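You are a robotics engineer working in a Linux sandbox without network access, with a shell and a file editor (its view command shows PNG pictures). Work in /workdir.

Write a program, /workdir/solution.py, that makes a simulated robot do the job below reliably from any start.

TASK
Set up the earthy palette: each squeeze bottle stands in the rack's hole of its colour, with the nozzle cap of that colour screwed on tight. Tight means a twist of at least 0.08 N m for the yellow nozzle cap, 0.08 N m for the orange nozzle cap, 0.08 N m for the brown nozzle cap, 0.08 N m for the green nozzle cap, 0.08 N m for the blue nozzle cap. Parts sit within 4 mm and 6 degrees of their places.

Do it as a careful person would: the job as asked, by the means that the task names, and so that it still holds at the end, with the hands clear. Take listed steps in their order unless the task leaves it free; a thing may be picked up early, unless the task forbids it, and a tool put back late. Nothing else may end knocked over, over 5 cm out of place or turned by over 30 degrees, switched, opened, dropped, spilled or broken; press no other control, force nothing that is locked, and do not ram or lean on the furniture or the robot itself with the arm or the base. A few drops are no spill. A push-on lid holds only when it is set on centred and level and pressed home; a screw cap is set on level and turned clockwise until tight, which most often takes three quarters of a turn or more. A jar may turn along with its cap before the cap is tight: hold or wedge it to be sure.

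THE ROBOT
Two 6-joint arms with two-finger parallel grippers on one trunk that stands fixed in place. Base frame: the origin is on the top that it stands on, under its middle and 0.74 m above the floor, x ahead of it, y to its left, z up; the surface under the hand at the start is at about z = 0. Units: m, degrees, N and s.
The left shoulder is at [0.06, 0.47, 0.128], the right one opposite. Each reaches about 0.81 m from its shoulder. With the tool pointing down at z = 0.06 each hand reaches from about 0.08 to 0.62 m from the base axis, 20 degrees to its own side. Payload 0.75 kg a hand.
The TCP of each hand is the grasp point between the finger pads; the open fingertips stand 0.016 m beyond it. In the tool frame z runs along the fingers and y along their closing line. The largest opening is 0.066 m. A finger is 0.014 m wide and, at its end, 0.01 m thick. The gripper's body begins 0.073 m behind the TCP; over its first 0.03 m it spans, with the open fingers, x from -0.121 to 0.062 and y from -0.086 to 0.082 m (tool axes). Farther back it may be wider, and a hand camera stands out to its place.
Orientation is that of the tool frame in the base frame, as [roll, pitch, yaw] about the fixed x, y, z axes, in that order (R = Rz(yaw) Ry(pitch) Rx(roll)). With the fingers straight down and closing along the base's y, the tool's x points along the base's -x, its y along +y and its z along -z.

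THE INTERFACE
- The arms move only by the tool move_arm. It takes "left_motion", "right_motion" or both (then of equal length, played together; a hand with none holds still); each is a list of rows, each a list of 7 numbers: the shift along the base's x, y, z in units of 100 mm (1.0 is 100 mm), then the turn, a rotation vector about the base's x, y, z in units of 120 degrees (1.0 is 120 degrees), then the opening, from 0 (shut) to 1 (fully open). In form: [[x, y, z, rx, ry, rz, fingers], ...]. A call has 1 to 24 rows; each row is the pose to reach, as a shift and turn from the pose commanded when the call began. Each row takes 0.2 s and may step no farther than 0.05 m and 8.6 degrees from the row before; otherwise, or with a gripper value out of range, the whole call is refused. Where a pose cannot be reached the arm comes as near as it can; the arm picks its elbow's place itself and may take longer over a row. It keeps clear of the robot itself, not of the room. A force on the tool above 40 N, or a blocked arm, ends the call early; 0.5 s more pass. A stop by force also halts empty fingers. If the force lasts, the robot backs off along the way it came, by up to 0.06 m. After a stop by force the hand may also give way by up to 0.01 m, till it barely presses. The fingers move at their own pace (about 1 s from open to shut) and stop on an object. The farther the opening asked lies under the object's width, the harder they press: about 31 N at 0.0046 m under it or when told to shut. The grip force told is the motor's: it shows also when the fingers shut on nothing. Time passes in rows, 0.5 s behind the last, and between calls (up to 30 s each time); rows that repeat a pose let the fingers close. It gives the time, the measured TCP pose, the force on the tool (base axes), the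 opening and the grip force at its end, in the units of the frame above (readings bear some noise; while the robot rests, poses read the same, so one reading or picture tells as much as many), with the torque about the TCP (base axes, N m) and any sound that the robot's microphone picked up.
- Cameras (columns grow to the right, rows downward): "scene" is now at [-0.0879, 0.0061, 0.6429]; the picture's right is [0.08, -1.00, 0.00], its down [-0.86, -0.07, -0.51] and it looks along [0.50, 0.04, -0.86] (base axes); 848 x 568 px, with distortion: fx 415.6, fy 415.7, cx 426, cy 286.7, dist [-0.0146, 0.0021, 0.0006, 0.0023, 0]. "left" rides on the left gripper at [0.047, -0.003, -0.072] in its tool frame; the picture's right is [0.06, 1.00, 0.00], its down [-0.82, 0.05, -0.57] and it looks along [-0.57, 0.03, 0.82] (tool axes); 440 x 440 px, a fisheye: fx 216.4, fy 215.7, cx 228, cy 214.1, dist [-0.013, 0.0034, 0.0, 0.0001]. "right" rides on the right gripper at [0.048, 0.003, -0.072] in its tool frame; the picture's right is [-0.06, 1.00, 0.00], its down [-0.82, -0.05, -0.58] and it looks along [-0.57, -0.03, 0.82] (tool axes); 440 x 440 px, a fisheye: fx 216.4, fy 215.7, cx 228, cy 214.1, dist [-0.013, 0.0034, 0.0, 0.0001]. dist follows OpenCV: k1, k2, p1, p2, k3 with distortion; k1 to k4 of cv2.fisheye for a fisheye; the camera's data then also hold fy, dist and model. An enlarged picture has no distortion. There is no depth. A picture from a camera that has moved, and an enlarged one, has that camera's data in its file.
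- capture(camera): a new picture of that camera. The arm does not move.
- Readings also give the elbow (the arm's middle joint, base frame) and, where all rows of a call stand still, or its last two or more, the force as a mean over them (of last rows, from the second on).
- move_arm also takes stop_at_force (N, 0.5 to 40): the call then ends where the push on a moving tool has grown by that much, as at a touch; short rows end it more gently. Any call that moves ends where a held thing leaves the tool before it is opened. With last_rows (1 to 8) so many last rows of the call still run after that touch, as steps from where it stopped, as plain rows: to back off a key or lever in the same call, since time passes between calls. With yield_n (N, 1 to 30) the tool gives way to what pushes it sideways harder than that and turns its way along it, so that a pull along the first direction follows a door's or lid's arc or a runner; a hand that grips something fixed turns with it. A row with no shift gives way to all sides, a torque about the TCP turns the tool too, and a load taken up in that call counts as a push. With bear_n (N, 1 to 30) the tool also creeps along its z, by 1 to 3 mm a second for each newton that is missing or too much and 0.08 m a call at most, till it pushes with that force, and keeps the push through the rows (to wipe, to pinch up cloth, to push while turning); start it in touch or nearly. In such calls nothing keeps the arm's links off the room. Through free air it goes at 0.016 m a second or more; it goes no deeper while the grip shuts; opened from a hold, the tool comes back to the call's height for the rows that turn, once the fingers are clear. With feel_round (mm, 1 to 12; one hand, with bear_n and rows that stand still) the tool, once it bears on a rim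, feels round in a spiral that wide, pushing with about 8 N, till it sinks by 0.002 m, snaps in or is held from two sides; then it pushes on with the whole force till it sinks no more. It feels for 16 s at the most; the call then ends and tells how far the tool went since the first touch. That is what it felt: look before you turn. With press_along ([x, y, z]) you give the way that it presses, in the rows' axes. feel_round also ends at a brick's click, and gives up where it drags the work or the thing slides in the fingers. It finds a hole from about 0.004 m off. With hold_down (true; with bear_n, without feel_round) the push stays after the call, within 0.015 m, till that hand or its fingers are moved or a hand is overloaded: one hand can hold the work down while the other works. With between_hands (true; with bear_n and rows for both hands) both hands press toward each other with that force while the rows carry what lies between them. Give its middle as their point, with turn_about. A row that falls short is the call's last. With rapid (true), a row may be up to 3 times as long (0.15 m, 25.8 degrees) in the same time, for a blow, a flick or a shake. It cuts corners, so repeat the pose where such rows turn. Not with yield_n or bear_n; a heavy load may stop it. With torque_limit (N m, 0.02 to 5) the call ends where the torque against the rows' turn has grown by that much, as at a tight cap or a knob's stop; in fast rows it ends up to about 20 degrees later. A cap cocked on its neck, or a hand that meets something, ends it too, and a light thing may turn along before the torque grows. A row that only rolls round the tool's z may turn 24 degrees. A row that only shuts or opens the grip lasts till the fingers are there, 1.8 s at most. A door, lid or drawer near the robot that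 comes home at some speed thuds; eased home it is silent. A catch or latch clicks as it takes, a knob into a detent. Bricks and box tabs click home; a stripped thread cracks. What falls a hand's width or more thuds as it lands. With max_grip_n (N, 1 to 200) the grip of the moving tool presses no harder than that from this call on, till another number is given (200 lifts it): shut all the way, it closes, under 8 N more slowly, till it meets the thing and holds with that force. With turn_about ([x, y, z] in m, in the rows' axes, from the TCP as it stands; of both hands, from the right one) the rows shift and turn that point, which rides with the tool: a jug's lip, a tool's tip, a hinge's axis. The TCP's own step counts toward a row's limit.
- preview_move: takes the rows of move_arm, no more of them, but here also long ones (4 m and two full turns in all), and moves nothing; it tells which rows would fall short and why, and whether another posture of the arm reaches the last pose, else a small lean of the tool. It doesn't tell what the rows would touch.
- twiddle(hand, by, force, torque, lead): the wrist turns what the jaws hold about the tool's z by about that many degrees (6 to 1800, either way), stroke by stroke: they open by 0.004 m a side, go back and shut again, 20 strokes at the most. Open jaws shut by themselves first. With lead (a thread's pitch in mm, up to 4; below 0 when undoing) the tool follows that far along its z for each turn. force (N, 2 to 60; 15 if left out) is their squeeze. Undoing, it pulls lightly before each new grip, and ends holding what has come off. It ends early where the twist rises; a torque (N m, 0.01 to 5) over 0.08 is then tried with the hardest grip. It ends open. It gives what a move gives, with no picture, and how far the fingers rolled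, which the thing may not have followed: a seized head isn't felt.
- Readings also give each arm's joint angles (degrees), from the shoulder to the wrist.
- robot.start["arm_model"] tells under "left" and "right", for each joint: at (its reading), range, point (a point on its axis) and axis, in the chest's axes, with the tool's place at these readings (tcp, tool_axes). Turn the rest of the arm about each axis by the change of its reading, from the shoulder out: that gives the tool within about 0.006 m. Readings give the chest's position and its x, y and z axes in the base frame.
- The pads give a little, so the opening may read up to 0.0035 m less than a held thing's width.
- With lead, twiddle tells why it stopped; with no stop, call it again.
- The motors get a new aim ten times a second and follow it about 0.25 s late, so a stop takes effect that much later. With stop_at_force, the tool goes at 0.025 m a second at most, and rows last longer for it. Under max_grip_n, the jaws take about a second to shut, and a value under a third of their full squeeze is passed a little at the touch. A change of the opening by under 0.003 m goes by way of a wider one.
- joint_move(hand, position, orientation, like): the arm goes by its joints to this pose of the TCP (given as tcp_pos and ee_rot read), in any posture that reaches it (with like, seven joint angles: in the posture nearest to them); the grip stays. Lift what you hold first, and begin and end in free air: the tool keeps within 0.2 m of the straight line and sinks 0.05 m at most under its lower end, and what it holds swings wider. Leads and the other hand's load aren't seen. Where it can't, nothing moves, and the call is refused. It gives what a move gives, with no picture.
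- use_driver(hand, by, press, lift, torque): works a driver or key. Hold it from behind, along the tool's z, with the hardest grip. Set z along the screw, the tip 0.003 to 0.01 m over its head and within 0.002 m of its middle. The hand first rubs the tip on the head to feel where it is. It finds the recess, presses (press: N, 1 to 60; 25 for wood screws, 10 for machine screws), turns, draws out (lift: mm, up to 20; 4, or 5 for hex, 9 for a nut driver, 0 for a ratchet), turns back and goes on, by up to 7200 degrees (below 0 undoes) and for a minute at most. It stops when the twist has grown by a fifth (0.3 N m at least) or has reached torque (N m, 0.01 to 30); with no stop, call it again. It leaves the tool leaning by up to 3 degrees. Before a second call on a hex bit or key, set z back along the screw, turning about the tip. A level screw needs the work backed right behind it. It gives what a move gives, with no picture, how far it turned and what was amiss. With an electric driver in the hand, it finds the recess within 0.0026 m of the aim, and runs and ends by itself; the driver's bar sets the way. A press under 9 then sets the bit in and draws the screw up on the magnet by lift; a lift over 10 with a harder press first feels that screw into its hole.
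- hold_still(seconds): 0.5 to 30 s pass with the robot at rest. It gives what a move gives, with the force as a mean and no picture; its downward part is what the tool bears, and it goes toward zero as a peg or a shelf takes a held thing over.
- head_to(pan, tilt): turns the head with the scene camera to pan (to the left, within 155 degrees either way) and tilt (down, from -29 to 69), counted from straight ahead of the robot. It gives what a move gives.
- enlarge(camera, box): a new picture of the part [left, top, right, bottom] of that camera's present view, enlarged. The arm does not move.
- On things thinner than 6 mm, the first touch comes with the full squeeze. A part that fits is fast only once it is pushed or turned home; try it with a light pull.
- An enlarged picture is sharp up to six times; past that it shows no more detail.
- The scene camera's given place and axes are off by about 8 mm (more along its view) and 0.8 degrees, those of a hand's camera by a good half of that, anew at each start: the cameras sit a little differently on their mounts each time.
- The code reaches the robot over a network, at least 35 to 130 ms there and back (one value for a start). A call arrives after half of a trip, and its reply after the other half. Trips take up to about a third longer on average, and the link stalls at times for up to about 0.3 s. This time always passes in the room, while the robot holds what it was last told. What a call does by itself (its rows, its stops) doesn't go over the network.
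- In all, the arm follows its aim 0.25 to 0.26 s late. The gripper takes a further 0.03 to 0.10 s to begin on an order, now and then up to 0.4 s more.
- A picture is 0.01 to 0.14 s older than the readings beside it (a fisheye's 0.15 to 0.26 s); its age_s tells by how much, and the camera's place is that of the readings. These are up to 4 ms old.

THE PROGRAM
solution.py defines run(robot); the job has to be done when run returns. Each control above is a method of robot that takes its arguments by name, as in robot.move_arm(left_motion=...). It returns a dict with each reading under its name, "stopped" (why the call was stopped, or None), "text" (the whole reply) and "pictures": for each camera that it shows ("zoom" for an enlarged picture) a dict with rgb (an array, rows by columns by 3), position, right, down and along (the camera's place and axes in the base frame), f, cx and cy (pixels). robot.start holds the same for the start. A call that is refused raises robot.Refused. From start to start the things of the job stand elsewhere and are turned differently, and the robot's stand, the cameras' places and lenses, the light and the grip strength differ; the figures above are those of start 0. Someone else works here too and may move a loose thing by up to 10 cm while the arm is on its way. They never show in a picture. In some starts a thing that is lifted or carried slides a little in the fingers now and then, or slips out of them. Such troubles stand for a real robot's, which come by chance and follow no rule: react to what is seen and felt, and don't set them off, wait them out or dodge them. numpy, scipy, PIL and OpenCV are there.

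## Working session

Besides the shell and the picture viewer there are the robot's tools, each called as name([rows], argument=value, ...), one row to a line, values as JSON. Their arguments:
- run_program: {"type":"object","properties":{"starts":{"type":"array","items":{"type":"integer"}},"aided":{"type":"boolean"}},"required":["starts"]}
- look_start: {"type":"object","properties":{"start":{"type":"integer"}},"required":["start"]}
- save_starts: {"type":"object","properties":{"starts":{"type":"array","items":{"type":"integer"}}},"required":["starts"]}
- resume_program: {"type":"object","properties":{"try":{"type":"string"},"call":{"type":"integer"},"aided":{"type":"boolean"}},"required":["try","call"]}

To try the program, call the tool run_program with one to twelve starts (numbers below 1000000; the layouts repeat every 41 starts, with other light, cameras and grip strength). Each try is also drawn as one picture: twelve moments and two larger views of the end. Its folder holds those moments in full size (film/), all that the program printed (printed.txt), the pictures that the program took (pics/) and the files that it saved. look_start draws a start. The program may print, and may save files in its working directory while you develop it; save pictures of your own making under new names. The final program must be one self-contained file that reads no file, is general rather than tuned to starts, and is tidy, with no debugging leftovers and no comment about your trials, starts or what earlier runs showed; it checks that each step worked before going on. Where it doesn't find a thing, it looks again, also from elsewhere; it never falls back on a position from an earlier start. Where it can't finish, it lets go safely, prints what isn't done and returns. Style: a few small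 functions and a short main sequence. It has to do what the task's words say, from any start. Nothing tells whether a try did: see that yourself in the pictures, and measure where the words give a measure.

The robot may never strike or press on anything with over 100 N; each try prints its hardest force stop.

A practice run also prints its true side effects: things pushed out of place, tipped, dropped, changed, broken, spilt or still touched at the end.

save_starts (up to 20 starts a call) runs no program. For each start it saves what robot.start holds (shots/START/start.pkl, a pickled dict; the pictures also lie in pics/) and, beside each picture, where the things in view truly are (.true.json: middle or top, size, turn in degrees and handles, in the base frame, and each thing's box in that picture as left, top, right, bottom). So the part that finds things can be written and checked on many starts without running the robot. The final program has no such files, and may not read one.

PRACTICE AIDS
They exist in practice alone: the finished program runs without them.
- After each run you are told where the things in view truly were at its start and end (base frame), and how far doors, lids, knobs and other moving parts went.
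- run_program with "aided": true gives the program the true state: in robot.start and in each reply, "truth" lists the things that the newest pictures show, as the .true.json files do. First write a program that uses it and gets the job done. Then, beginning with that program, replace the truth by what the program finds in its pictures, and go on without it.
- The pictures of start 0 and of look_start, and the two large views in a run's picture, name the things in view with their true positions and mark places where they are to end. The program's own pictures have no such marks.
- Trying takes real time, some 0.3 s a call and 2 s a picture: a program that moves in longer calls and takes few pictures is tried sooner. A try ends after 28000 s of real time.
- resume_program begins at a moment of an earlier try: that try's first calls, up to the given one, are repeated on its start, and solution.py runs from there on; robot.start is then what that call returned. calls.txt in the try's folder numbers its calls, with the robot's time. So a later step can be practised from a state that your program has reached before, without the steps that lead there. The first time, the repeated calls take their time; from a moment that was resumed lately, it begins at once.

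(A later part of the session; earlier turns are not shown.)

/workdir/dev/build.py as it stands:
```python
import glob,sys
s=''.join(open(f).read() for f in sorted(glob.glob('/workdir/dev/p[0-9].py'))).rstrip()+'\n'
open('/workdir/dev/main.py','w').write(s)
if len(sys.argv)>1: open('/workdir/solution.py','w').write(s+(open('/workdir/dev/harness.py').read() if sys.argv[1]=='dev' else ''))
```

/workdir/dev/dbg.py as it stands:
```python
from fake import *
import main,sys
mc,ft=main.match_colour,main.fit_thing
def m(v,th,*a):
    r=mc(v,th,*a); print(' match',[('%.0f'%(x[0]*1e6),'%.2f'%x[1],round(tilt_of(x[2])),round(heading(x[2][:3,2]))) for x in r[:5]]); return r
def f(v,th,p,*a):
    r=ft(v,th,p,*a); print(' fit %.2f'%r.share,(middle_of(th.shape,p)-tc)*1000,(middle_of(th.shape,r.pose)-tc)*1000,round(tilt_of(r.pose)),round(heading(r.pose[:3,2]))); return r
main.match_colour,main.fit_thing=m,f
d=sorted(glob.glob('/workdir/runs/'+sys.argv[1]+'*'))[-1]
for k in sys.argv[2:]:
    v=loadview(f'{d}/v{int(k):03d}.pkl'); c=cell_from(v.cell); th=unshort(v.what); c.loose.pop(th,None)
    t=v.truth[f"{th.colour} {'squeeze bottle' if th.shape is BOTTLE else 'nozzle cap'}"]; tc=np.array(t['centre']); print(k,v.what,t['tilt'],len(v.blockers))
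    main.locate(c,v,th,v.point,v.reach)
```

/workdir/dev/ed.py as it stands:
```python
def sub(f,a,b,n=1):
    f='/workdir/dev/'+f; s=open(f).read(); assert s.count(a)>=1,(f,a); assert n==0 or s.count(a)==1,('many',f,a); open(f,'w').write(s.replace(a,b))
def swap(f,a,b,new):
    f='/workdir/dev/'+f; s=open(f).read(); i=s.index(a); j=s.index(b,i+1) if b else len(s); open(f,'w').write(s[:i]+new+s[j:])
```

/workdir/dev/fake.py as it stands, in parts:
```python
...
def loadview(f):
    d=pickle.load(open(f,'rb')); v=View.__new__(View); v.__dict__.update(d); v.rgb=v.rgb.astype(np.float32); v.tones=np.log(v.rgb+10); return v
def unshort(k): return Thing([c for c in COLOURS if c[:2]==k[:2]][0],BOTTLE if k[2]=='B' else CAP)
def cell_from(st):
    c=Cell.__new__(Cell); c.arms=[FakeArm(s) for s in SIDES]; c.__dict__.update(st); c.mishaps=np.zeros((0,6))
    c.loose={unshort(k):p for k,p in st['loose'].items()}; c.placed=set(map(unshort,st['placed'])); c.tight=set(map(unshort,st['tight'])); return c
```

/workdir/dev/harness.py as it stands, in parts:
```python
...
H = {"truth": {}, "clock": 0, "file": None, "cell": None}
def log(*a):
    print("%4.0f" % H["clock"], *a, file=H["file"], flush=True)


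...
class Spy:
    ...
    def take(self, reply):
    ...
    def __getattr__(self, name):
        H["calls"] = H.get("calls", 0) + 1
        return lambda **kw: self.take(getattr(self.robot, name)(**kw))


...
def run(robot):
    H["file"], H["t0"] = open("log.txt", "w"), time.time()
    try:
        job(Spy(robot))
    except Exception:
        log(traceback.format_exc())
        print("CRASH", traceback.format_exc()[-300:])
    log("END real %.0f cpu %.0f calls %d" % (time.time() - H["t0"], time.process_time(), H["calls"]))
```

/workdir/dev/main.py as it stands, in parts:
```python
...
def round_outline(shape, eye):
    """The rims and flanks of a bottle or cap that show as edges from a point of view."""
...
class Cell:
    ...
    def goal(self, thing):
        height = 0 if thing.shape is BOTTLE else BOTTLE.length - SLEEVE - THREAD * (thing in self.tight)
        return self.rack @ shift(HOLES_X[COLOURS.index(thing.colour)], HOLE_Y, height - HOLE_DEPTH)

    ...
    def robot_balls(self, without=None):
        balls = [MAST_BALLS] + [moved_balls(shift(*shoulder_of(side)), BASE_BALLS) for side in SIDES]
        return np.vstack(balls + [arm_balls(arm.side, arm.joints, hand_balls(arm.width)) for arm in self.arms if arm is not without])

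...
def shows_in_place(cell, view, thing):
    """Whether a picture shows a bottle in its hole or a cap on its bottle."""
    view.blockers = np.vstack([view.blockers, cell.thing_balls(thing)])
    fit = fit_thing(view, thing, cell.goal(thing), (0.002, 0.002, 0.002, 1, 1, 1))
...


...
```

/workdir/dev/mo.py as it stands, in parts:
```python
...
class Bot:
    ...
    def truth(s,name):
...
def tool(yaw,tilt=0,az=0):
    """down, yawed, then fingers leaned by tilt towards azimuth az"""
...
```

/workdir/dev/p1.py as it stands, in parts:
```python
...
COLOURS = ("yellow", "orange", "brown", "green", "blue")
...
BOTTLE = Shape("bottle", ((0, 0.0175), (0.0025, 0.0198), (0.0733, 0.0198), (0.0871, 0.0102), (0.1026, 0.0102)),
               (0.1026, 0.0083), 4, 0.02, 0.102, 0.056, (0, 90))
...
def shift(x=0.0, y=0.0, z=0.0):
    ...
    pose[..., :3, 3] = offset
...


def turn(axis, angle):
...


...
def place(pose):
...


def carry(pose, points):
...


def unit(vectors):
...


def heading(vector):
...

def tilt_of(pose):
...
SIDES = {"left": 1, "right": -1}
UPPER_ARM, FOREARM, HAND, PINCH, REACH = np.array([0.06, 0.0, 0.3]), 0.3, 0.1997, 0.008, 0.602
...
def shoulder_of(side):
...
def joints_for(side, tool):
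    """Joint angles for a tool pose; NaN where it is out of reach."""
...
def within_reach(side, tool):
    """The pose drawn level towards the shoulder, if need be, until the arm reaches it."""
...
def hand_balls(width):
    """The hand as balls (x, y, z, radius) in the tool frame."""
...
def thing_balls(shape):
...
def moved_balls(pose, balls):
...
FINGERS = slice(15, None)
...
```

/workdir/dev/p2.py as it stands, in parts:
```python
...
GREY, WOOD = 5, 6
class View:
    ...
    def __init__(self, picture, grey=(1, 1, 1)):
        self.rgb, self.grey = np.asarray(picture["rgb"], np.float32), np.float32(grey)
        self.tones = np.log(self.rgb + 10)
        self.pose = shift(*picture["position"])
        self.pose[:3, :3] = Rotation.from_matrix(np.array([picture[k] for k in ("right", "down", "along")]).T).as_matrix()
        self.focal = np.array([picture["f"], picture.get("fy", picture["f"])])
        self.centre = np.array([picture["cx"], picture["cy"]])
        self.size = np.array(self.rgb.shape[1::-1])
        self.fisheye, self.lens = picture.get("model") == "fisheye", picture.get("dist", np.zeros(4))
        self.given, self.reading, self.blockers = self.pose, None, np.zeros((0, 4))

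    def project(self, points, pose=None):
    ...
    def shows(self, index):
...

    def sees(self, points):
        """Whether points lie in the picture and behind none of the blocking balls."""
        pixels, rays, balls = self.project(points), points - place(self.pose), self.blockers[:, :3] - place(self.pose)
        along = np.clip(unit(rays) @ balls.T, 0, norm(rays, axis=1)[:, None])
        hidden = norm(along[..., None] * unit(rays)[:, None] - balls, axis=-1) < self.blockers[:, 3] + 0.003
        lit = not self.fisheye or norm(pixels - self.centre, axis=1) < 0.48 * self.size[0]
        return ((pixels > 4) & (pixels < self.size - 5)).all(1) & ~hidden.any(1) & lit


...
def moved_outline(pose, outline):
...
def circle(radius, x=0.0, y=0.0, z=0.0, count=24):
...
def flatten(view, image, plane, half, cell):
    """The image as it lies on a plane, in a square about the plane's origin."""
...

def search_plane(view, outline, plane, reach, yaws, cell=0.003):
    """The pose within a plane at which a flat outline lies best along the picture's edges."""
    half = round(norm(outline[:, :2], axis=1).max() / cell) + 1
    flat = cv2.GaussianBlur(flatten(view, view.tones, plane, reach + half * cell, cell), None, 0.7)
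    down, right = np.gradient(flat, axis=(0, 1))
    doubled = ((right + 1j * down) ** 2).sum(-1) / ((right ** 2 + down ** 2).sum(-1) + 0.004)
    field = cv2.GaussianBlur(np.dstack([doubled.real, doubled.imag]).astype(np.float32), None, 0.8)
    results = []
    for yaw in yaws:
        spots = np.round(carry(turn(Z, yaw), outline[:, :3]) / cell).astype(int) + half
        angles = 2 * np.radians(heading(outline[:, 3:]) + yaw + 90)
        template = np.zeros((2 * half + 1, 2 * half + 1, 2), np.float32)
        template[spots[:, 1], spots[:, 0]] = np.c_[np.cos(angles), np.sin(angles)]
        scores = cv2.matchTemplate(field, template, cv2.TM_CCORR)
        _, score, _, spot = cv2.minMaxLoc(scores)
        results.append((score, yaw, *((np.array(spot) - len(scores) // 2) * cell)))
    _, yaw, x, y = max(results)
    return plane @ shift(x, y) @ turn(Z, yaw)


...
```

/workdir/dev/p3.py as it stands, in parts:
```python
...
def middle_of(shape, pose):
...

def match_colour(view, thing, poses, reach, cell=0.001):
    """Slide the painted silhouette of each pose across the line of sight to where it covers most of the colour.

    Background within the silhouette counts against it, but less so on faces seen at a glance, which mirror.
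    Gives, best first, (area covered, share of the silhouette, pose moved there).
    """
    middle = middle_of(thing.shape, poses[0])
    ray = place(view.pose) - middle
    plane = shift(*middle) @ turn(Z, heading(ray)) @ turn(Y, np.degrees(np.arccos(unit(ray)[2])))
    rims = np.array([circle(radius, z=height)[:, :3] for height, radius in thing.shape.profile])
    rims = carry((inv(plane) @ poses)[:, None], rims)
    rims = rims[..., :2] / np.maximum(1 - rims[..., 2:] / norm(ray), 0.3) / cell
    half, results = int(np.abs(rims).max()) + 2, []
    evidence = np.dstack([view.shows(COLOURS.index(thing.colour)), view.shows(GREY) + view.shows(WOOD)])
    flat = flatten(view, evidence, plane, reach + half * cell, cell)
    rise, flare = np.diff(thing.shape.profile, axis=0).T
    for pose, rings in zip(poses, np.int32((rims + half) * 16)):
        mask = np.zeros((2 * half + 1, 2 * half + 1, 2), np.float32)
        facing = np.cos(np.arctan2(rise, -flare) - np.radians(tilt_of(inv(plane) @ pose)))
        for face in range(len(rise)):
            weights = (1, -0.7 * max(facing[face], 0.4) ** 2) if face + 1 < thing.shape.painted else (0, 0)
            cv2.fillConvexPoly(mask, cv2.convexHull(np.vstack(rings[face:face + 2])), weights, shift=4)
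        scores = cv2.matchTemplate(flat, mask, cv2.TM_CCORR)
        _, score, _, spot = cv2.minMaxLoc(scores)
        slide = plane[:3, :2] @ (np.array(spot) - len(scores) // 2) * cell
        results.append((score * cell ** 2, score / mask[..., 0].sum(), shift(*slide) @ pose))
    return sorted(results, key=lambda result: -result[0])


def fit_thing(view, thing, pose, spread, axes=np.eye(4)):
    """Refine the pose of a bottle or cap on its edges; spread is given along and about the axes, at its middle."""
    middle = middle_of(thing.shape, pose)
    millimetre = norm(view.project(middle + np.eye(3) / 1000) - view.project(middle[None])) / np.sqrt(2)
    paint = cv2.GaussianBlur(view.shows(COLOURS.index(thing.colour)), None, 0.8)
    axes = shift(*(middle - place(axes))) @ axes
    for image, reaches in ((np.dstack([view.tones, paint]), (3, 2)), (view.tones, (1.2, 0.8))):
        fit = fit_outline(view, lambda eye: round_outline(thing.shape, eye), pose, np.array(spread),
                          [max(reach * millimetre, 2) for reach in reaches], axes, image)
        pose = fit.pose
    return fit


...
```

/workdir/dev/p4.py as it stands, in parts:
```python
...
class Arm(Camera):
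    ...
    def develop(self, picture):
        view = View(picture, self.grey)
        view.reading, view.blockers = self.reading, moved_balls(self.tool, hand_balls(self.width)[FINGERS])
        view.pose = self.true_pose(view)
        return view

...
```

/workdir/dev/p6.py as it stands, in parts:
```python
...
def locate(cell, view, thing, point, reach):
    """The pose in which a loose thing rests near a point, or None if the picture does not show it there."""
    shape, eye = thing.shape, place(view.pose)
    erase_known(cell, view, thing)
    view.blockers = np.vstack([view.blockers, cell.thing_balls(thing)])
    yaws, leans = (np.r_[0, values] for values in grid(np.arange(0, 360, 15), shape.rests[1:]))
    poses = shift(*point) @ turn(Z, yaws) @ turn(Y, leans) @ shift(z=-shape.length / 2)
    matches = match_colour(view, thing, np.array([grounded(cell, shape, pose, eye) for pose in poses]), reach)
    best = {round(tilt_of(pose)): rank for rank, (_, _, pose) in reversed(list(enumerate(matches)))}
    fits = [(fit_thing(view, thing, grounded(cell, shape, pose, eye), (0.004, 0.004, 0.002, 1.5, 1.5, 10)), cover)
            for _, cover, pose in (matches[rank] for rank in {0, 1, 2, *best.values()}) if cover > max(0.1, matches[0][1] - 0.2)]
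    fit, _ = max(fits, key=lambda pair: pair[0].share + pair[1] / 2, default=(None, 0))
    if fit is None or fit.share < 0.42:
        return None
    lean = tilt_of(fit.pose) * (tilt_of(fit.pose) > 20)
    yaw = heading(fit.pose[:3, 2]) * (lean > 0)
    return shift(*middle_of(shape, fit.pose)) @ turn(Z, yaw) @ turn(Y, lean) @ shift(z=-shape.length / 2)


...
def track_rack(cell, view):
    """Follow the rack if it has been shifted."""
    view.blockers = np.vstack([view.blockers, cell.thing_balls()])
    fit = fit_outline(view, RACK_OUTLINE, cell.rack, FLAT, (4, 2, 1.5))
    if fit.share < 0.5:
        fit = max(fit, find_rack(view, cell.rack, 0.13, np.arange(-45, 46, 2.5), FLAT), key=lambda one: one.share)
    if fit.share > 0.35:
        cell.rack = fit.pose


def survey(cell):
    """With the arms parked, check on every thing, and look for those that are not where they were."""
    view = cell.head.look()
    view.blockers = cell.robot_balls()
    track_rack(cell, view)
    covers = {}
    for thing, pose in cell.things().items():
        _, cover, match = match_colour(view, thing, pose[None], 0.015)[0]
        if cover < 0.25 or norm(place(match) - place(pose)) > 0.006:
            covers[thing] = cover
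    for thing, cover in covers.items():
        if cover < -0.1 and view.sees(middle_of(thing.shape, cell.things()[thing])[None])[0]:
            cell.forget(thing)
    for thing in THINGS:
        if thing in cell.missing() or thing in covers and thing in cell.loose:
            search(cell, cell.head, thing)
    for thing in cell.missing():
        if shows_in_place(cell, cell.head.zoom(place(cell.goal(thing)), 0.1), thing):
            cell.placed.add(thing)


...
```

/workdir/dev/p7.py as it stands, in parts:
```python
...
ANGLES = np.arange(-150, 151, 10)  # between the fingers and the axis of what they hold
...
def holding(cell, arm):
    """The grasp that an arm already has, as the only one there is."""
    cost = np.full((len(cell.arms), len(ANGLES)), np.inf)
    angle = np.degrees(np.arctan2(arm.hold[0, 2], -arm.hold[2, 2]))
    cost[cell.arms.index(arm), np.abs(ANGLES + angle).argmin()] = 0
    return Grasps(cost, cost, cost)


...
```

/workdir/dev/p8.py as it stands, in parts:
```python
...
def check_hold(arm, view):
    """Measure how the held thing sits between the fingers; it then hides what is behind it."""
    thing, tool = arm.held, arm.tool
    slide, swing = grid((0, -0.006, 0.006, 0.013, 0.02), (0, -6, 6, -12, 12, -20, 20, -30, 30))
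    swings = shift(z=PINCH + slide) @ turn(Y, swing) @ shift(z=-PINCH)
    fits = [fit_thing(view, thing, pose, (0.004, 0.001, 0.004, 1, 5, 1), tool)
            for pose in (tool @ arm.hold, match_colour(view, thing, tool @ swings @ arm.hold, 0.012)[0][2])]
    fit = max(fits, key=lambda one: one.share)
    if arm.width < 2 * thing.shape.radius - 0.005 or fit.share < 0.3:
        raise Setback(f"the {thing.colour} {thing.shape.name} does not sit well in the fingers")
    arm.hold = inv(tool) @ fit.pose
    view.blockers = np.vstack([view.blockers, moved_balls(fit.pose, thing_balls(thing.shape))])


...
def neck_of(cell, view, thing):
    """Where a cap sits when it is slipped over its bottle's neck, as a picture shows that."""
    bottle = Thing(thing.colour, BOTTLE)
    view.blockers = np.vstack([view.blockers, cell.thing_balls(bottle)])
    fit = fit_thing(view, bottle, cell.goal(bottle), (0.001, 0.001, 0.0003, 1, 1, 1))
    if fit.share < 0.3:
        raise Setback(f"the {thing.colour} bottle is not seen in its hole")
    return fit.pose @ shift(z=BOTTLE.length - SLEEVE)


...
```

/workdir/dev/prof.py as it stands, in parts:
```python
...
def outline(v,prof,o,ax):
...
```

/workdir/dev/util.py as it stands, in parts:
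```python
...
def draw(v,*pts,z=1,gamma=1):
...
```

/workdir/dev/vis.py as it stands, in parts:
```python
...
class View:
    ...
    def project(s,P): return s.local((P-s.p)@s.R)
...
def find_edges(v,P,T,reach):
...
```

View /workdir/pics/a.png

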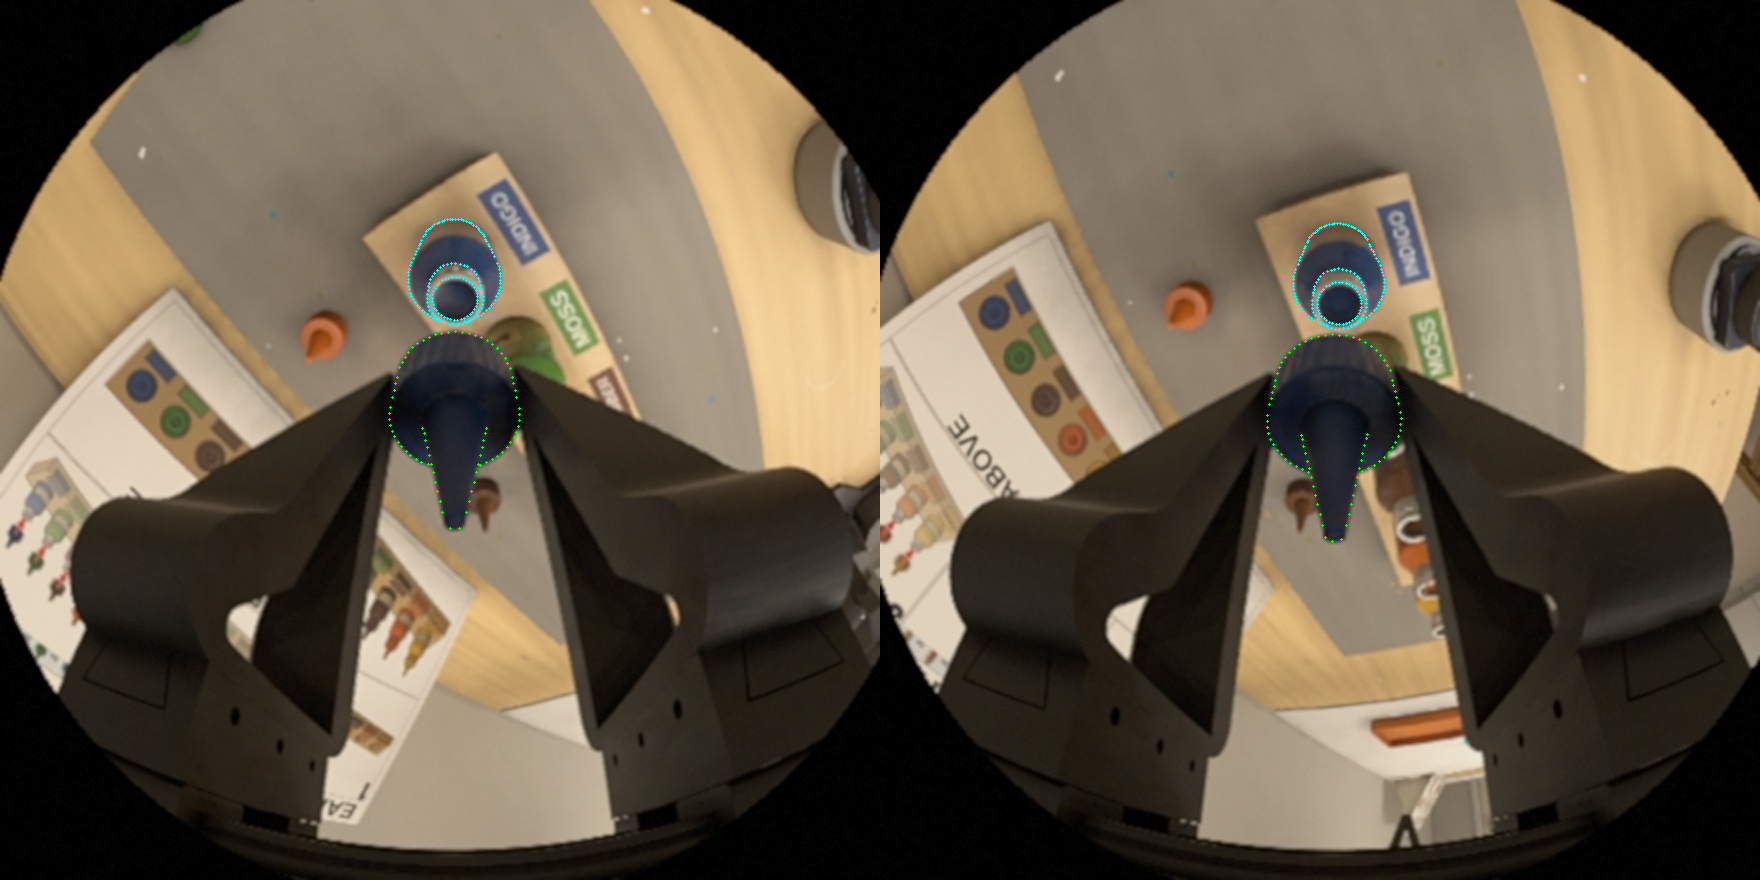

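```bash
cd /workdir; head -c 1200 runs/030_start0/calls.txt; echo; grep -n -B4 -A1 "force on the tool" runs/030_start0/calls.txt runs/030_start11/calls.txt | cut -c1-330; awk '$0~/ (25[6-9]|26[0-3])\.[0-9]/' runs/030_start0/calls.txt | cut -c1-200 | head
```

```text
1 1.2 s head_to
2 2.8 s joint_move
3 4.4 s joint_move
4 4.7 s capture
5 7.5 s capture
6 12.2 s move_arm
7 16.2 s move_arm
8 16.6 s capture
9 22.9 s move_arm
10 28.4 s move_arm
11 28.8 s capture
12 31.9 s move_arm
13 32.2 s capture
14 38.2 s move_arm
15 43.0 s move_arm
16 43.3 s capture
17 49.4 s move_arm
18 49.7 s capture
19 56.0 s move_arm
20 56.3 s capture
21 61.4 s move_arm
22 64.4 s move_arm
23 68.8 s move_arm
24 72.7 s move_arm
25 73.1 s capture
26 80.2 s move_arm
27 84.3 s move_arm
28 88.4 s move_arm
29 88.7 s capture
30 95.1 s move_arm
31 95.5 s capture
32 103.4 s move_arm
33 103.7 s capture
34 110.9 s move_arm
35 111.3 s capture
36 116.6 s move_arm
37 116.9 s capture
38 123.0 s move_arm
39 126.6 s move_arm
40 127.0 s capture
41 133.1 s move_arm
42 133.4 s capture
43 134.2 s capture
44 134.6 s enlarge
45 136.1 s enlarge
46 137.7 s enlarge
47 139.3 s enlarge
48 140.2 s enlarge
49 141.8 s enlarge
50 143.5 s enlarge
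51 144.9 s enlarge
52 146.2 s enlarge
53 147.6 s enlarge
54 153.3 s move_arm
55 153.6 s capture
56 155.2 s move_arm
57 156.7 s move_arm
58 158.4 s move_arm
59 160.2 s move_arm
60 162.8 s move_arm
61 163.2 s capture
62 165.5 s move_arm
63 166.7 s move_arm
64 167.5 s 
119 258.5 s move_arm
120 258.8 s capture
121 260.5 s move_arm
122 262.1 s move_arm
```

```bash
cd /workdir/dev; export OMP_NUM_THREADS=1; python - <<'E'
from fake import *
for f,side in (('030_start0/v033','left'),('030_start11/v031','left'),('030_start5/v038','left'),('030_start11/v036','right'),('030_start7/v047','left')):
    v=loadview('../runs/'+f+'.pkl'); c=cell_from(v.cell); th=unshort(v.what); g=c.goal(th)
    t=shift(*(place(g)-place(v.tool@v.hold)))@v.tool
    print(f,'hover',joints_for(side,v.tool).round(), place(v.tool@v.hold)-place(g))
    for h in (.06,.031,.0): T=shift(z=h)@t; print('  ',h,joints_for(side,within_reach(side,T)).round(1),norm(place(T@shift(z=-HAND))-shoulder_of(side)).round(4))
E
python - <<'E'
from ed import *
sub('harness.py','''        return lambda **kw: self.take(getattr(self.robot, name)(**kw))
''','''
        def call(**kw):
            reply = self.take(getattr(self.robot, name)(**kw))
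            for side in SIDES:
                if side + "_motion" in kw:
                    print(H["calls"], "%.1f" % H["clock"], side[0], len(kw[side + "_motion"]), np.array(reply[side + "_tcp_pos"]) * 1000, "q", np.delete(reply[side + "_joint angles"], 2),
                          "F", reply[side + "_contact_force"], "T", reply[side + "_ft_torque"], "w %.1f" % (1000 * reply[side + "_grip_width"]), (reply["stopped"] or "")[:90], file=H["trace"], flush=True)
            return reply
        return call
''')
sub('harness.py','''    H["file"], H["t0"] = open("log.txt", "w"), time.time()''','''    H["file"], H["trace"], H["t0"] = open("log.txt", "w"), open("trace.txt", "w"), time.time()''')
sub('harness.py','''        print("CRASH", traceback.format_exc()[-300:])''','''        print("CRASH", traceback.format_exc().strip().split("\\n")[-1][:100])''')
sub('harness.py','''    print("%4.0f" % H["clock"], *a,''','''    print("%4.0f" % H["clock"], *a,''')
sub('p7.py',"np.abs(ANGLES + angle)","np.abs(ANGLES - angle)")
E
python sv.py 030_start7 18 26 27 37 40 41 42 19
```

```text
030_start0/v033 hover [-67.  50.  25.   1.  95.  -8.] [-0.    0.    0.07]
   0.06 [-66.4  51.3  24.4   1.2  95.   -7.3] 0.604
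   0.031 [-66.4  49.4  33.8   1.2  87.6  -7.4] 0.5943
   0.0 [-66.4  48.6  41.3   1.2  81.   -7.6] 0.5854
030_start11/v031 hover [-60.  51.  23.   0.  96.   0.] [-0.    0.01  0.07]
   0.06 [-60.4  51.5  24.4   0.1  94.4   0.3] 0.6088
   0.031 [-60.4  52.3  28.4   0.1  89.5   0.3] 0.5992
   0.0 [-60.4  50.8  37.3   0.1  82.1   0.3] 0.5904
030_start5/v038 hover [-73.  45.  37.   4.  79. -13.] [-0.    0.    0.06]
   0.06 [-73.1  46.6  35.    4.2  79.6 -13.1] 0.5931
   0.031 [-73.1  45.6  42.5   4.4  73.1 -13.6] 0.5836
   0.0 [-73.1  45.7  48.1   4.5  67.4 -14.1] 0.5749
030_start11/v036 hover [ 31.   0. 109.  30.  57. -72.] [-0.   -0.    0.07]
   0.06 [ 31.4   1.2 109.   30.6  56.1 -72.3] 0.3988
   0.031 [ 31.4   3.4 112.3  32.7  51.5 -75.8] 0.3855
   0.0 [ 31.4   6.2 115.3  35.6  46.6 -80.1] 0.3732
030_start7/v047 hover [-78.  38.  58.  36.  65. 115.] [0.   0.   0.05]
   0.06 [-77.8  38.1  56.4  35.1  66.3 116. ] 0.5596
   0.031 [-77.8  39.   60.4  36.5  62.3 112.8] 0.5512
   0.0 [-77.8  40.5  63.7  38.2  58.5 109.5] 0.5437
NONE
NONE
NONE
NONE
NONE
NONE
NONE
```

View /workdir/pics/a.png

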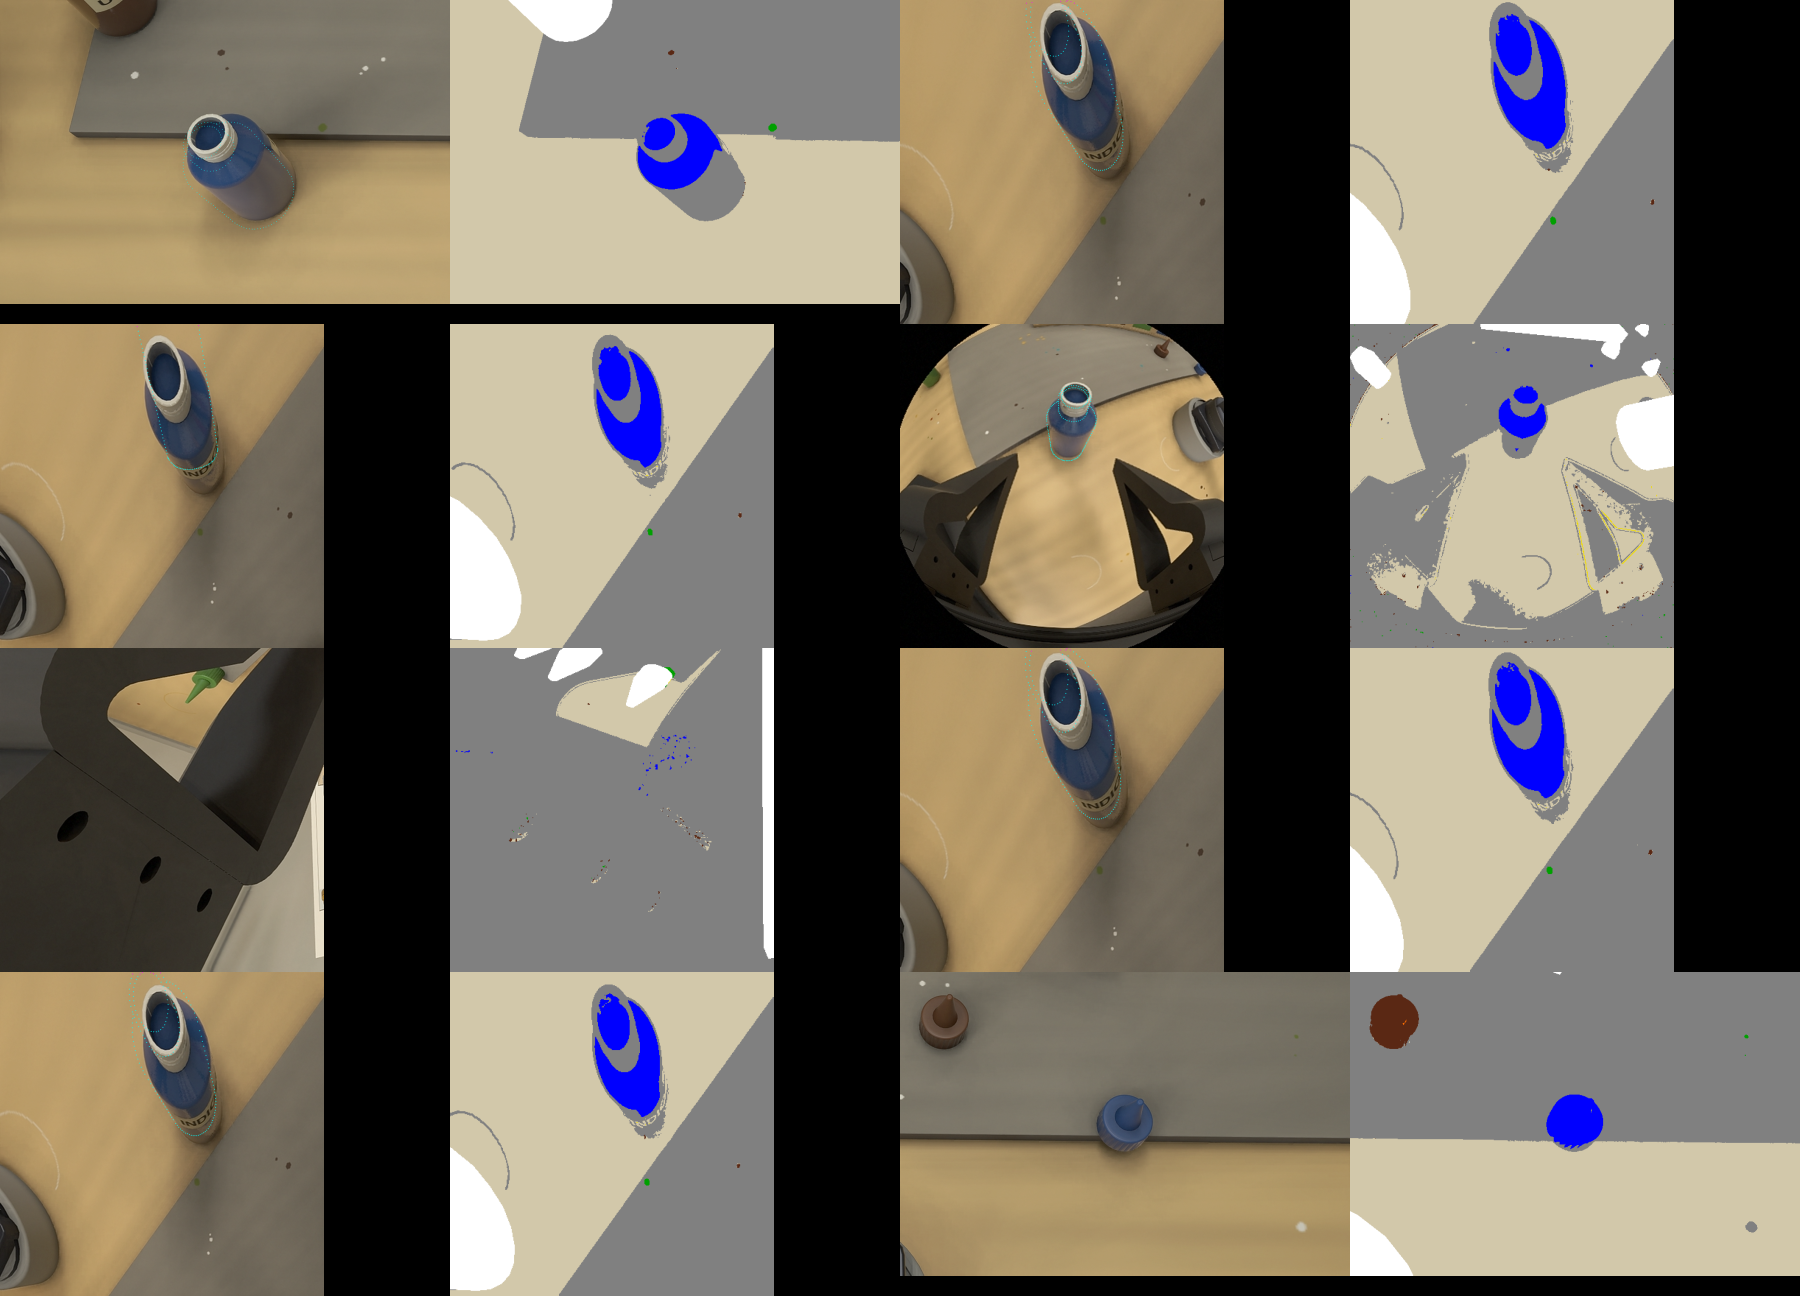

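```bash
cd /workdir/dev; export OMP_NUM_THREADS=1; python dbg.py 030_start7 18 26 27 37; python dbg.py 030_start5 16; python dbg.py 030_start27 17;  python dbg.py 030_start11 21; python dbg.py 030_start0 18 37 39 40 41
```

```text
18 blB 0 40
 match [('684', '0.38', 0, 0), ('91', '0.03', 90, 45), ('86', '0.03', 90, 60), ('36', '0.01', 90, 75), ('32', '0.01', 90, 30)]
 fit 0.14 [20.6  17.48  0.  ] [20.08 17.82  0.39] 4 112
26 blB 0 93
 match [('-814', '-0.33', 90, 150), ('-847', '-0.35', 90, 165), ('-871', '-0.35', 90, 135), ('-996', '-0.39', 90, 180), ('-1034', '-0.41', 90, 120)]
27 blB 0 93
 match [('938', '0.46', 0, 0), ('799', '0.30', 90, 150), ('787', '0.30', 90, 165), ('771', '0.29', 90, 135), ('727', '0.27', 90, 180)]
 fit 0.30 [-11.13   7.26  -0.  ] [-7.85  7.22  0.71] 2 135
 fit 0.44 [-38.11  20.6  -31.2 ] [-34.09  23.43 -30.91] 91 147
 fit 0.44 [-39.4   14.97 -31.2 ] [-36.64  21.03 -30.91] 92 153
37 blB 0 93
 match [('-176', '-0.20', 0, 0), ('-296', '-0.13', 90, 120), ('-329', '-0.14', 90, 135), ('-330', '-0.14', 90, 150), ('-330', '-0.14', 90, 105)]
16 brB 0 20
 match [('549', '0.23', 0, 0), ('447', '0.16', 90, 0), ('433', '0.16', 90, -15), ('427', '0.16', 90, 15), ('380', '0.14', 90, -30)]
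 fit 0.13 [283.95 -47.16  -0.  ] [282.11 -47.84  -0.2 ] 1 167
 fit 0.13 [328.62 -47.45 -45.2 ] [327.44 -47.45 -45.31] 89 -1
 fit 0.16 [326.99 -54.82 -45.2 ] [324.25 -54.37 -45.26] 88 -16
17 grB 0 30
 match [('184', '0.07', 90, -30), ('169', '0.06', 90, -45), ('110', '0.04', 90, -15), ('65', '0.02', 90, -60), ('-1', '-0.00', 0, 0)]
21 yeC 113 50
 match [('784', '0.96', 113, 0), ('764', '0.89', 113, 15), ('756', '0.96', 113, -15), ('737', '0.90', 113, -60), ('732', '0.85', 113, -75)]
 fit 0.86 [-5.72 -9.6  -0.67] [-6.16 -8.68 -0.06] 113 4
 fit 0.87 [-6.11 -7.09 -0.67] [-6.49 -8.53  0.25] 113 4
 fit 0.87 [ -6.31 -13.87  -0.67] [-5.83 -8.9  -0.39] 113 4
 fit 0.32 [ -2.96 -14.59   3.2 ] [ -3.85 -12.88   3.17] 91 -12
18 brB 90 20
 match [('2045', '0.80', 90, 180), ('2041', '0.77', 90, 0), ('1902', '0.67', 90, -15), ('1819', '0.74', 90, 15), ('1775', '0.64', 90, 165)]
 fit 0.43 [-24.8    6.21  -0.2 ] [-28.06   5.39   1.63] 89 -179
 fit 0.78 [ 2.93  4.91 -0.2 ] [-0.75  7.02 -0.26] 91 2
 fit 0.12 [ 4.    3.21 -0.2 ] [ 3.74  4.91 -0.55] 89 -12
37 brB 90 93
 match [('1263', '0.58', 90, 0), ('1212', '0.55', 90, 180), ('1094', '0.49', 90, -165), ('1056', '0.49', 90, 15), ('1030', '0.46', 90, 165)]
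 fit 0.76 [-0.74  7.02 -0.2 ] [-1.69  7.09 -2.72] 90 1
 fit 0.44 [-18.71   6.97  -0.2 ] [-22.6    6.87  -4.37] 90 -179
 fit 0.18 [-19.61   3.82  -0.2 ] [-19.05   4.53   0.28] 90 -167
 fit 0.17 [ 9.1   0.63 31.  ] [ 8.48  0.89 31.24] 1 -87
39 brB 90 93
 match [('1352', '0.81', 90, 135), ('1270', '0.65', 90, -45), ('1221', '0.62', 90, -30), ('1154', '0.69', 90, 150), ('1142', '0.59', 90, -60)]
 fit 0.74 [ 1.   5.  -0.2] [ 2.07  4.47 -2.05] 89 138
 fit 0.60 [ 18.71 -14.76  -0.2 ] [ 21.19 -12.71  -2.22] 89 -42
 fit 0.20 [23.76 -8.95 -0.2 ] [24.02 -8.62 -1.54] 90 -29
40 brB 90 65
 match [('1598', '0.54', 90, 165), ('1555', '0.52', 90, -15), ('1193', '0.39', 90, -30), ('1188', '0.41', 90, 0), ('1163', '0.38', 90, 150)]
 fit 0.79 [ 2.99  3.93 -0.2 ] [-0.95  2.45  2.94] 87 166
 fit 0.47 [23.93 -2.24 -0.2 ] [22.16 -4.46  3.43] 92 -15
 fit 0.15 [22.06 -3.69 -0.2 ] [22.25 -2.1  -1.23] 88 -26
41 brB 90 93
 match [('1126', '0.48', 90, 165), ('1073', '0.46', 90, -15), ('824', '0.35', 90, 150), ('820', '0.35', 90, -30), ('728', '0.31', 90, 0)]
 fit 0.73 [ 0.13  4.17 -0.2 ] [ 1.63  3.92 -1.6 ] 88 164
 fit 0.40 [18.67 -1.61 -0.2 ] [17.73 -1.09  0.7 ] 87 -17
 fit 0.29 [ 1.71  7.84 -0.2 ] [ 2.5   6.56 -1.79] 89 157
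 fit 0.12 [-6.92  0.68 31.  ] [-7.26 -0.22 31.5 ] 1 118
```

```bash
cd /workdir/dev; cat > bench.py <<'E'
from fake import *
import sys,main,os
ft=main.fit_thing; last=[]
def f(*a):
    r=ft(*a); last.append(r.share); return r
main.fit_thing=f
rows=[]; t0=time.time()
for d in sorted(sum((glob.glob('/workdir/runs/'+a+'*') for a in sys.argv[1:]),[])):
    for p in sorted(glob.glob(d+'/v*.pkl')):
        v=loadview(p)
        if not hasattr(v,'point'): continue
        c=cell_from(v.cell); th=unshort(v.what); c.loose.pop(th,None)
        t=v.truth.get(f"{th.colour} {'squeeze bottle' if th.shape is BOTTLE else 'nozzle cap'}")
        if t is None: continue
        tc=np.array(t['centre']); ray=unit(v.point-place(v.pose)); off=norm(np.cross(tc-place(v.pose),ray))
        last.clear(); P=main.locate(c,v,th,v.point,v.reach); name=p[14:-4]+' '+v.what+(' H' if v.fisheye else ' z' if v.size[0]==440 else ' S')
        fr=np.array(v.truth['paint bottle rack']['centre'])*[1,1,0]-place(c.rack)*[1,1,0]
        if P is None:
            rows.append(('miss' if off<v.reach+.005 else 'none',name,max(last,default=0),off*1000))
        else:
            e=norm(middle_of(th.shape,P)+fr-tc)*1000; rows.append(('ok' if e<9 and abs(tilt_of(P)-t['tilt'])<10 else 'WRONG',name,max(last),e))
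for k in ('ok','none'): print(k,sum(r[0]==k for r in rows),np.percentile([r[2] for r in rows if r[0]==k] or [0],[0,2,10,50,90,100]))
for r in rows:
    if r[0] in('miss','WRONG') or r[0]=='ok' and r[2]<.55 or r[0]=='none' and r[2]>.4: print(r[0],r[1],'%.2f %.0f'%r[2:])
print('%.2f s each'%((time.time()-t0)/len(rows)))
E
python - <<'E'
from ed import *
swap('p2.py','def search_plane','    results = []','''def edge_field(image):
    """The direction of the edges at each pixel, as cosine and sine of twice its angle; zero where there are none."""
    down, right = np.gradient(cv2.GaussianBlur(image, None, 0.7), axis=(0, 1))
    doubled = ((right + 1j * down) ** 2).sum(-1) / ((right ** 2 + down ** 2).sum(-1) + 0.004)
    return cv2.GaussianBlur(np.dstack([doubled.real, doubled.imag]).astype(np.float32), None, 0.8)


def search_plane(view, outline, plane, reach, yaws, cell=0.003):
    """The pose within a plane at which a flat outline lies best along the picture's edges."""
    half = round(norm(outline[:, :2], axis=1).max() / cell) + 1
    field = edge_field(flatten(view, view.tones, plane, reach + half * cell, cell))
''')
swap('p3.py','def match_colour','def fit_thing','''def match_colour(view, thing, poses, reach, cell=0.001):
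    """Slide the silhouette of each pose across the line of sight to where it best covers the colour and meets edges.

    Background within the silhouette counts against it, but less so on faces seen at a glance, which mirror.
    Gives, best first, (merit, share of the silhouette that has the colour, pose moved there).
    """
    middle = middle_of(thing.shape, poses[0])
    ray = place(view.pose) - middle
    plane = shift(*middle) @ turn(Z, heading(ray)) @ turn(Y, np.degrees(np.arccos(unit(ray)[2])))
    rims = np.array([circle(radius, z=height)[:, :3] for height, radius in thing.shape.profile])
    rims = carry((inv(plane) @ poses)[:, None], rims)
    rims = rims[..., :2] / np.maximum(1 - rims[..., 2:] / norm(ray), 0.3) / cell
    half, results = int(np.abs(rims).max()) + 3, []
    colour, background, tones = (flatten(view, image, plane, reach + half * cell, cell) for image in
                                 (view.shows(COLOURS.index(thing.colour)), view.shows(GREY) + view.shows(WOOD), view.tones))
    flat = np.dstack([colour, background, edge_field(tones)])
    rise, flare = np.diff(thing.shape.profile, axis=0).T
    for pose, rings in zip(poses, np.int32((rims + half) * 16)):
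        mask = np.zeros((2 * half + 1, 2 * half + 1, 3), np.float32)
        facing = np.cos(np.arctan2(rise, -flare) - np.radians(tilt_of(inv(plane) @ pose)))
        for face in range(len(rise)):
            painted = float(face + 1 < thing.shape.painted)
            cv2.fillConvexPoly(mask, cv2.convexHull(np.vstack(rings[face:face + 2])),
                               (painted, 1, -0.7 * painted * max(facing[face], 0.4) ** 2), shift=4)
        template = np.dstack([mask[..., 0], mask[..., 2], edge_field(mask[..., :2])])
        _, merit, _, (x, y) = cv2.minMaxLoc(cv2.matchTemplate(flat, template, cv2.TM_CCORR))
        share = (flat[y:y + len(mask), x:x + len(mask), :2] * template[..., :2]).sum() / mask[..., 0].sum()
        results.append((merit, share, shift(*plane[:3, :2] @ (np.array([x, y]) + half - len(flat) // 2) * cell) @ pose))
    return sorted(results, key=lambda result: -result[0])


''')
sub('p2.py',"        self.given, self.reading, self.blockers = self.pose, None, np.zeros((0, 4))\n","        self.given, self.reading = self.pose, None\n        self.in_front = self.blockers = np.zeros((0, 4))  # balls that hide what is behind them\n")
sub('p2.py','''    def sees(self, points):''','''    def block(self, balls):
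        """Reckon with these balls besides those that are always in front."""
        self.blockers = np.vstack([self.in_front, balls])

    def sees(self, points):''')
sub('p4.py',"view.reading, view.blockers = self.reading, moved_balls(self.tool, hand_balls(self.width)[FINGERS])","view.reading = self.reading\n        view.in_front = view.blockers = moved_balls(self.tool, hand_balls(self.width)[FINGERS])")
sub('p6.py',"view.blockers = np.vstack([view.blockers, cell.thing_balls(thing)])","view.block(cell.thing_balls(thing))",0)
sub('p6.py',"view.blockers = np.vstack([view.blockers, cell.thing_balls()])","view.block(cell.thing_balls())")
sub('p6.py',"view.blockers = cell.robot_balls()","view.in_front = cell.robot_balls()")
sub('p8.py',"view.blockers = np.vstack([view.blockers, moved_balls(fit.pose, thing_balls(thing.shape))])","view.in_front = np.vstack([view.in_front, moved_balls(fit.pose, thing_balls(thing.shape))])")
sub('p8.py',"view.blockers = np.vstack([view.blockers, cell.thing_balls(bottle)])","view.block(cell.thing_balls(bottle))")
sub('fake.py',"v.tones=np.log(v.rgb+10); return v","v.tones=np.log(v.rgb+10); v.in_front=d.get('in_front',v.blockers[:28 if v.size[0]==440 else 0]); return v")
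E
python build.py;  export OMP_NUM_THREADS=1; python bench.py 028 030
```

```text
ok 132 [0.45 0.51 0.64 0.79 0.9  0.97]
none 8 [0.   0.   0.   0.   0.12 0.16]
ok 028_start15/v037 blB H 0.45 2
ok 030_start11/v026 yeB H 0.50 9
ok 030_start11/v030 brB H 0.51 5
WRONG 030_start11/v037 grB H 0.57 10
ok 030_start5/v025 orB H 0.55 3
ok 030_start5/v027 orB H 0.46 3
miss 030_start5/v029 orB H 0.39 1
ok 030_start5/v033 brB H 0.51 2
ok 030_start5/v037 blB H 0.54 3
WRONG 030_start7/v027 blB z 0.44 55
WRONG 030_start7/v042 blB z 0.47 56
0.69 s each
```

```bash
cd /workdir/dev; export OMP_NUM_THREADS=1; python dbg.py 030_start7 27 42;  python dbg.py 030_start11 26 37 30; python dbg.py 030_start5 29 27; cat > sv3.py <<'E'
from fake import *
import sys,main
ft=main.fit_thing; last=[]
def f(*a):
    r=ft(*a); last.append(r); return r
main.fit_thing=f
def show(f,W=400):
    v=loadview(f); c=cell_from(v.cell); th=unshort(v.what); last.clear()
    if hasattr(v,'hold'): P=v.tool@v.hold
    elif hasattr(v,'point'): c.loose.pop(th,None); main.locate(c,v,th,v.point,v.reach); P=max(last,key=lambda r:r.share).pose if last else shift(*v.point)
    else: main.shows_in_place(c,v,th); P=last[-1].pose
    o=moved_outline(P,round_outline(th.shape,place(inv(P)@v.pose))); s=v.sees(o[:,:3]); middle=middle_of(th.shape,P)
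    mm=norm(v.project(middle+np.eye(3)/1000)-v.project(middle[None]))/np.sqrt(2); reach=max(.8*mm,2)
    px,nr,fo=find_edges(v,v.tones,o,reach); u=v.project(o[:,:3]); good=fo&(abs(((u-px)*nr).sum(1))<reach/2)
    z=int(W/(np.ptp(u,axis=0).max()*1.25))+1
    im=draw(v,o[s&good],o[s&~good],o[~s],z=z,gamma=.7); m=((u.min(0)+u.max(0))/2*z).astype(int); h=int(np.ptp(u,axis=0).max()*z*.75)
    im=cv2.resize(im[max(0,m[1]-h):m[1]+h,max(0,m[0]-h):m[0]+h],(W,W),interpolation=cv2.INTER_AREA)
    cv2.putText(im,'%s %s %.2f'%(f[14:-4].replace('start',''),v.what,good[s].mean()),(4,14),0,.45,(255,255,255),1); return im
ims=[]
for a in sys.argv[1:]:
    if '_' in a: d='/workdir/runs/'+a.replace('_','_start')
    else: ims.append(show(f'{d}/v{int(a):03d}.pkl'))
n=4 if len(ims)>6 else 3
while len(ims)%n: ims.append(0*ims[0])
cv2.imwrite('/workdir/pics/a.png',np.vstack([np.hstack(ims[i:i+n]) for i in range(0,len(ims),n)]))
E
python sv3.py 030_7 27 42 030_11 26 37 30 030_5 29 27 33
```

```text
27 blB 0 93
 match [('1078220703', '0.45', 0, 0), ('959711365', '0.30', 90, 150), ('937050720', '0.29', 90, 135), ('919746399', '0.30', 90, 165), ('897151733', '0.27', 90, 180)]
 fit 0.33 [-10.75   8.11  -0.  ] [-7.93  7.28  0.32] 2 129
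 fit 0.44 [-37.35  22.35 -31.2 ] [-33.78  23.74 -30.76] 91 146
 fit 0.37 [-32.74  27.64 -31.2 ] [-32.58  25.95 -31.65] 91 140
42 blB 0 93
 match [('1110095459', '0.46', 0, 0), ('1029126343', '0.33', 90, 150), ('1019492310', '0.32', 90, 135), ('964625244', '0.32', 90, 165), ('944411316', '0.30', 90, 180)]
 fit 0.25 [-10.26   7.88   0.  ] [-7.88  7.35 -0.02] 2 156
 fit 0.47 [-35.93  22.38 -31.2 ] [-33.52  24.05 -31.92] 92 145
 fit 0.33 [-32.22  27.92 -31.2 ] [-31.47  26.51 -30.96] 92 138
26 yeB 0 93
 match [('1465467896', '0.63', 0, 0), ('672685608', '0.22', 90, -75), ('671362610', '0.22', 90, -45), ('658187073', '0.20', 90, -60), ('565119080', '0.15', 90, 120)]
 fit 0.50 [ 8.92 -5.89  0.  ] [ 9.07 -6.49 -0.49] 1 -74
37 grB 0 93
 match [('1339361450', '0.75', 0, 0), ('551208801', '0.18', 90, -45), ('536185425', '0.18', 90, -60), ('496494659', '0.17', 90, -15), ('492275635', '0.16', 90, -30)]
 fit 0.57 [11.47 -4.7   0.  ] [10.2  -4.71 -0.84] 1 -35
30 brB 0 93
 match [('1617068115', '0.76', 0, 0), ('969001648', '0.34', 90, -60), ('946522339', '0.33', 90, -90), ('942368591', '0.33', 90, -75), ('841999634', '0.29', 90, 120)]
 fit 0.51 [ 5.02 -7.2   0.  ] [ 4.67 -7.14  0.16] 1 -60
29 orB 0 93
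 match [('1179520142', '0.62', 0, 0), ('578523132', '0.20', 90, -105), ('565578491', '0.18', 90, -90), ('564533813', '0.20', 90, -75), ('553331116', '0.19', 90, -120)]
 fit 0.39 [2.75 3.23 0.  ] [ 2.43  2.73 -1.74] 1 62
27 orB 0 93
 match [('1182967285', '0.62', 0, 0), ('642019897', '0.21', 90, -90), ('625841675', '0.21', 90, -75), ('622019897', '0.22', 90, -60), ('601015076', '0.21', 90, -45)]
 fit 0.46 [2.24 3.27 0.  ] [ 2.51  2.9  -1.5 ] 1 -72
```

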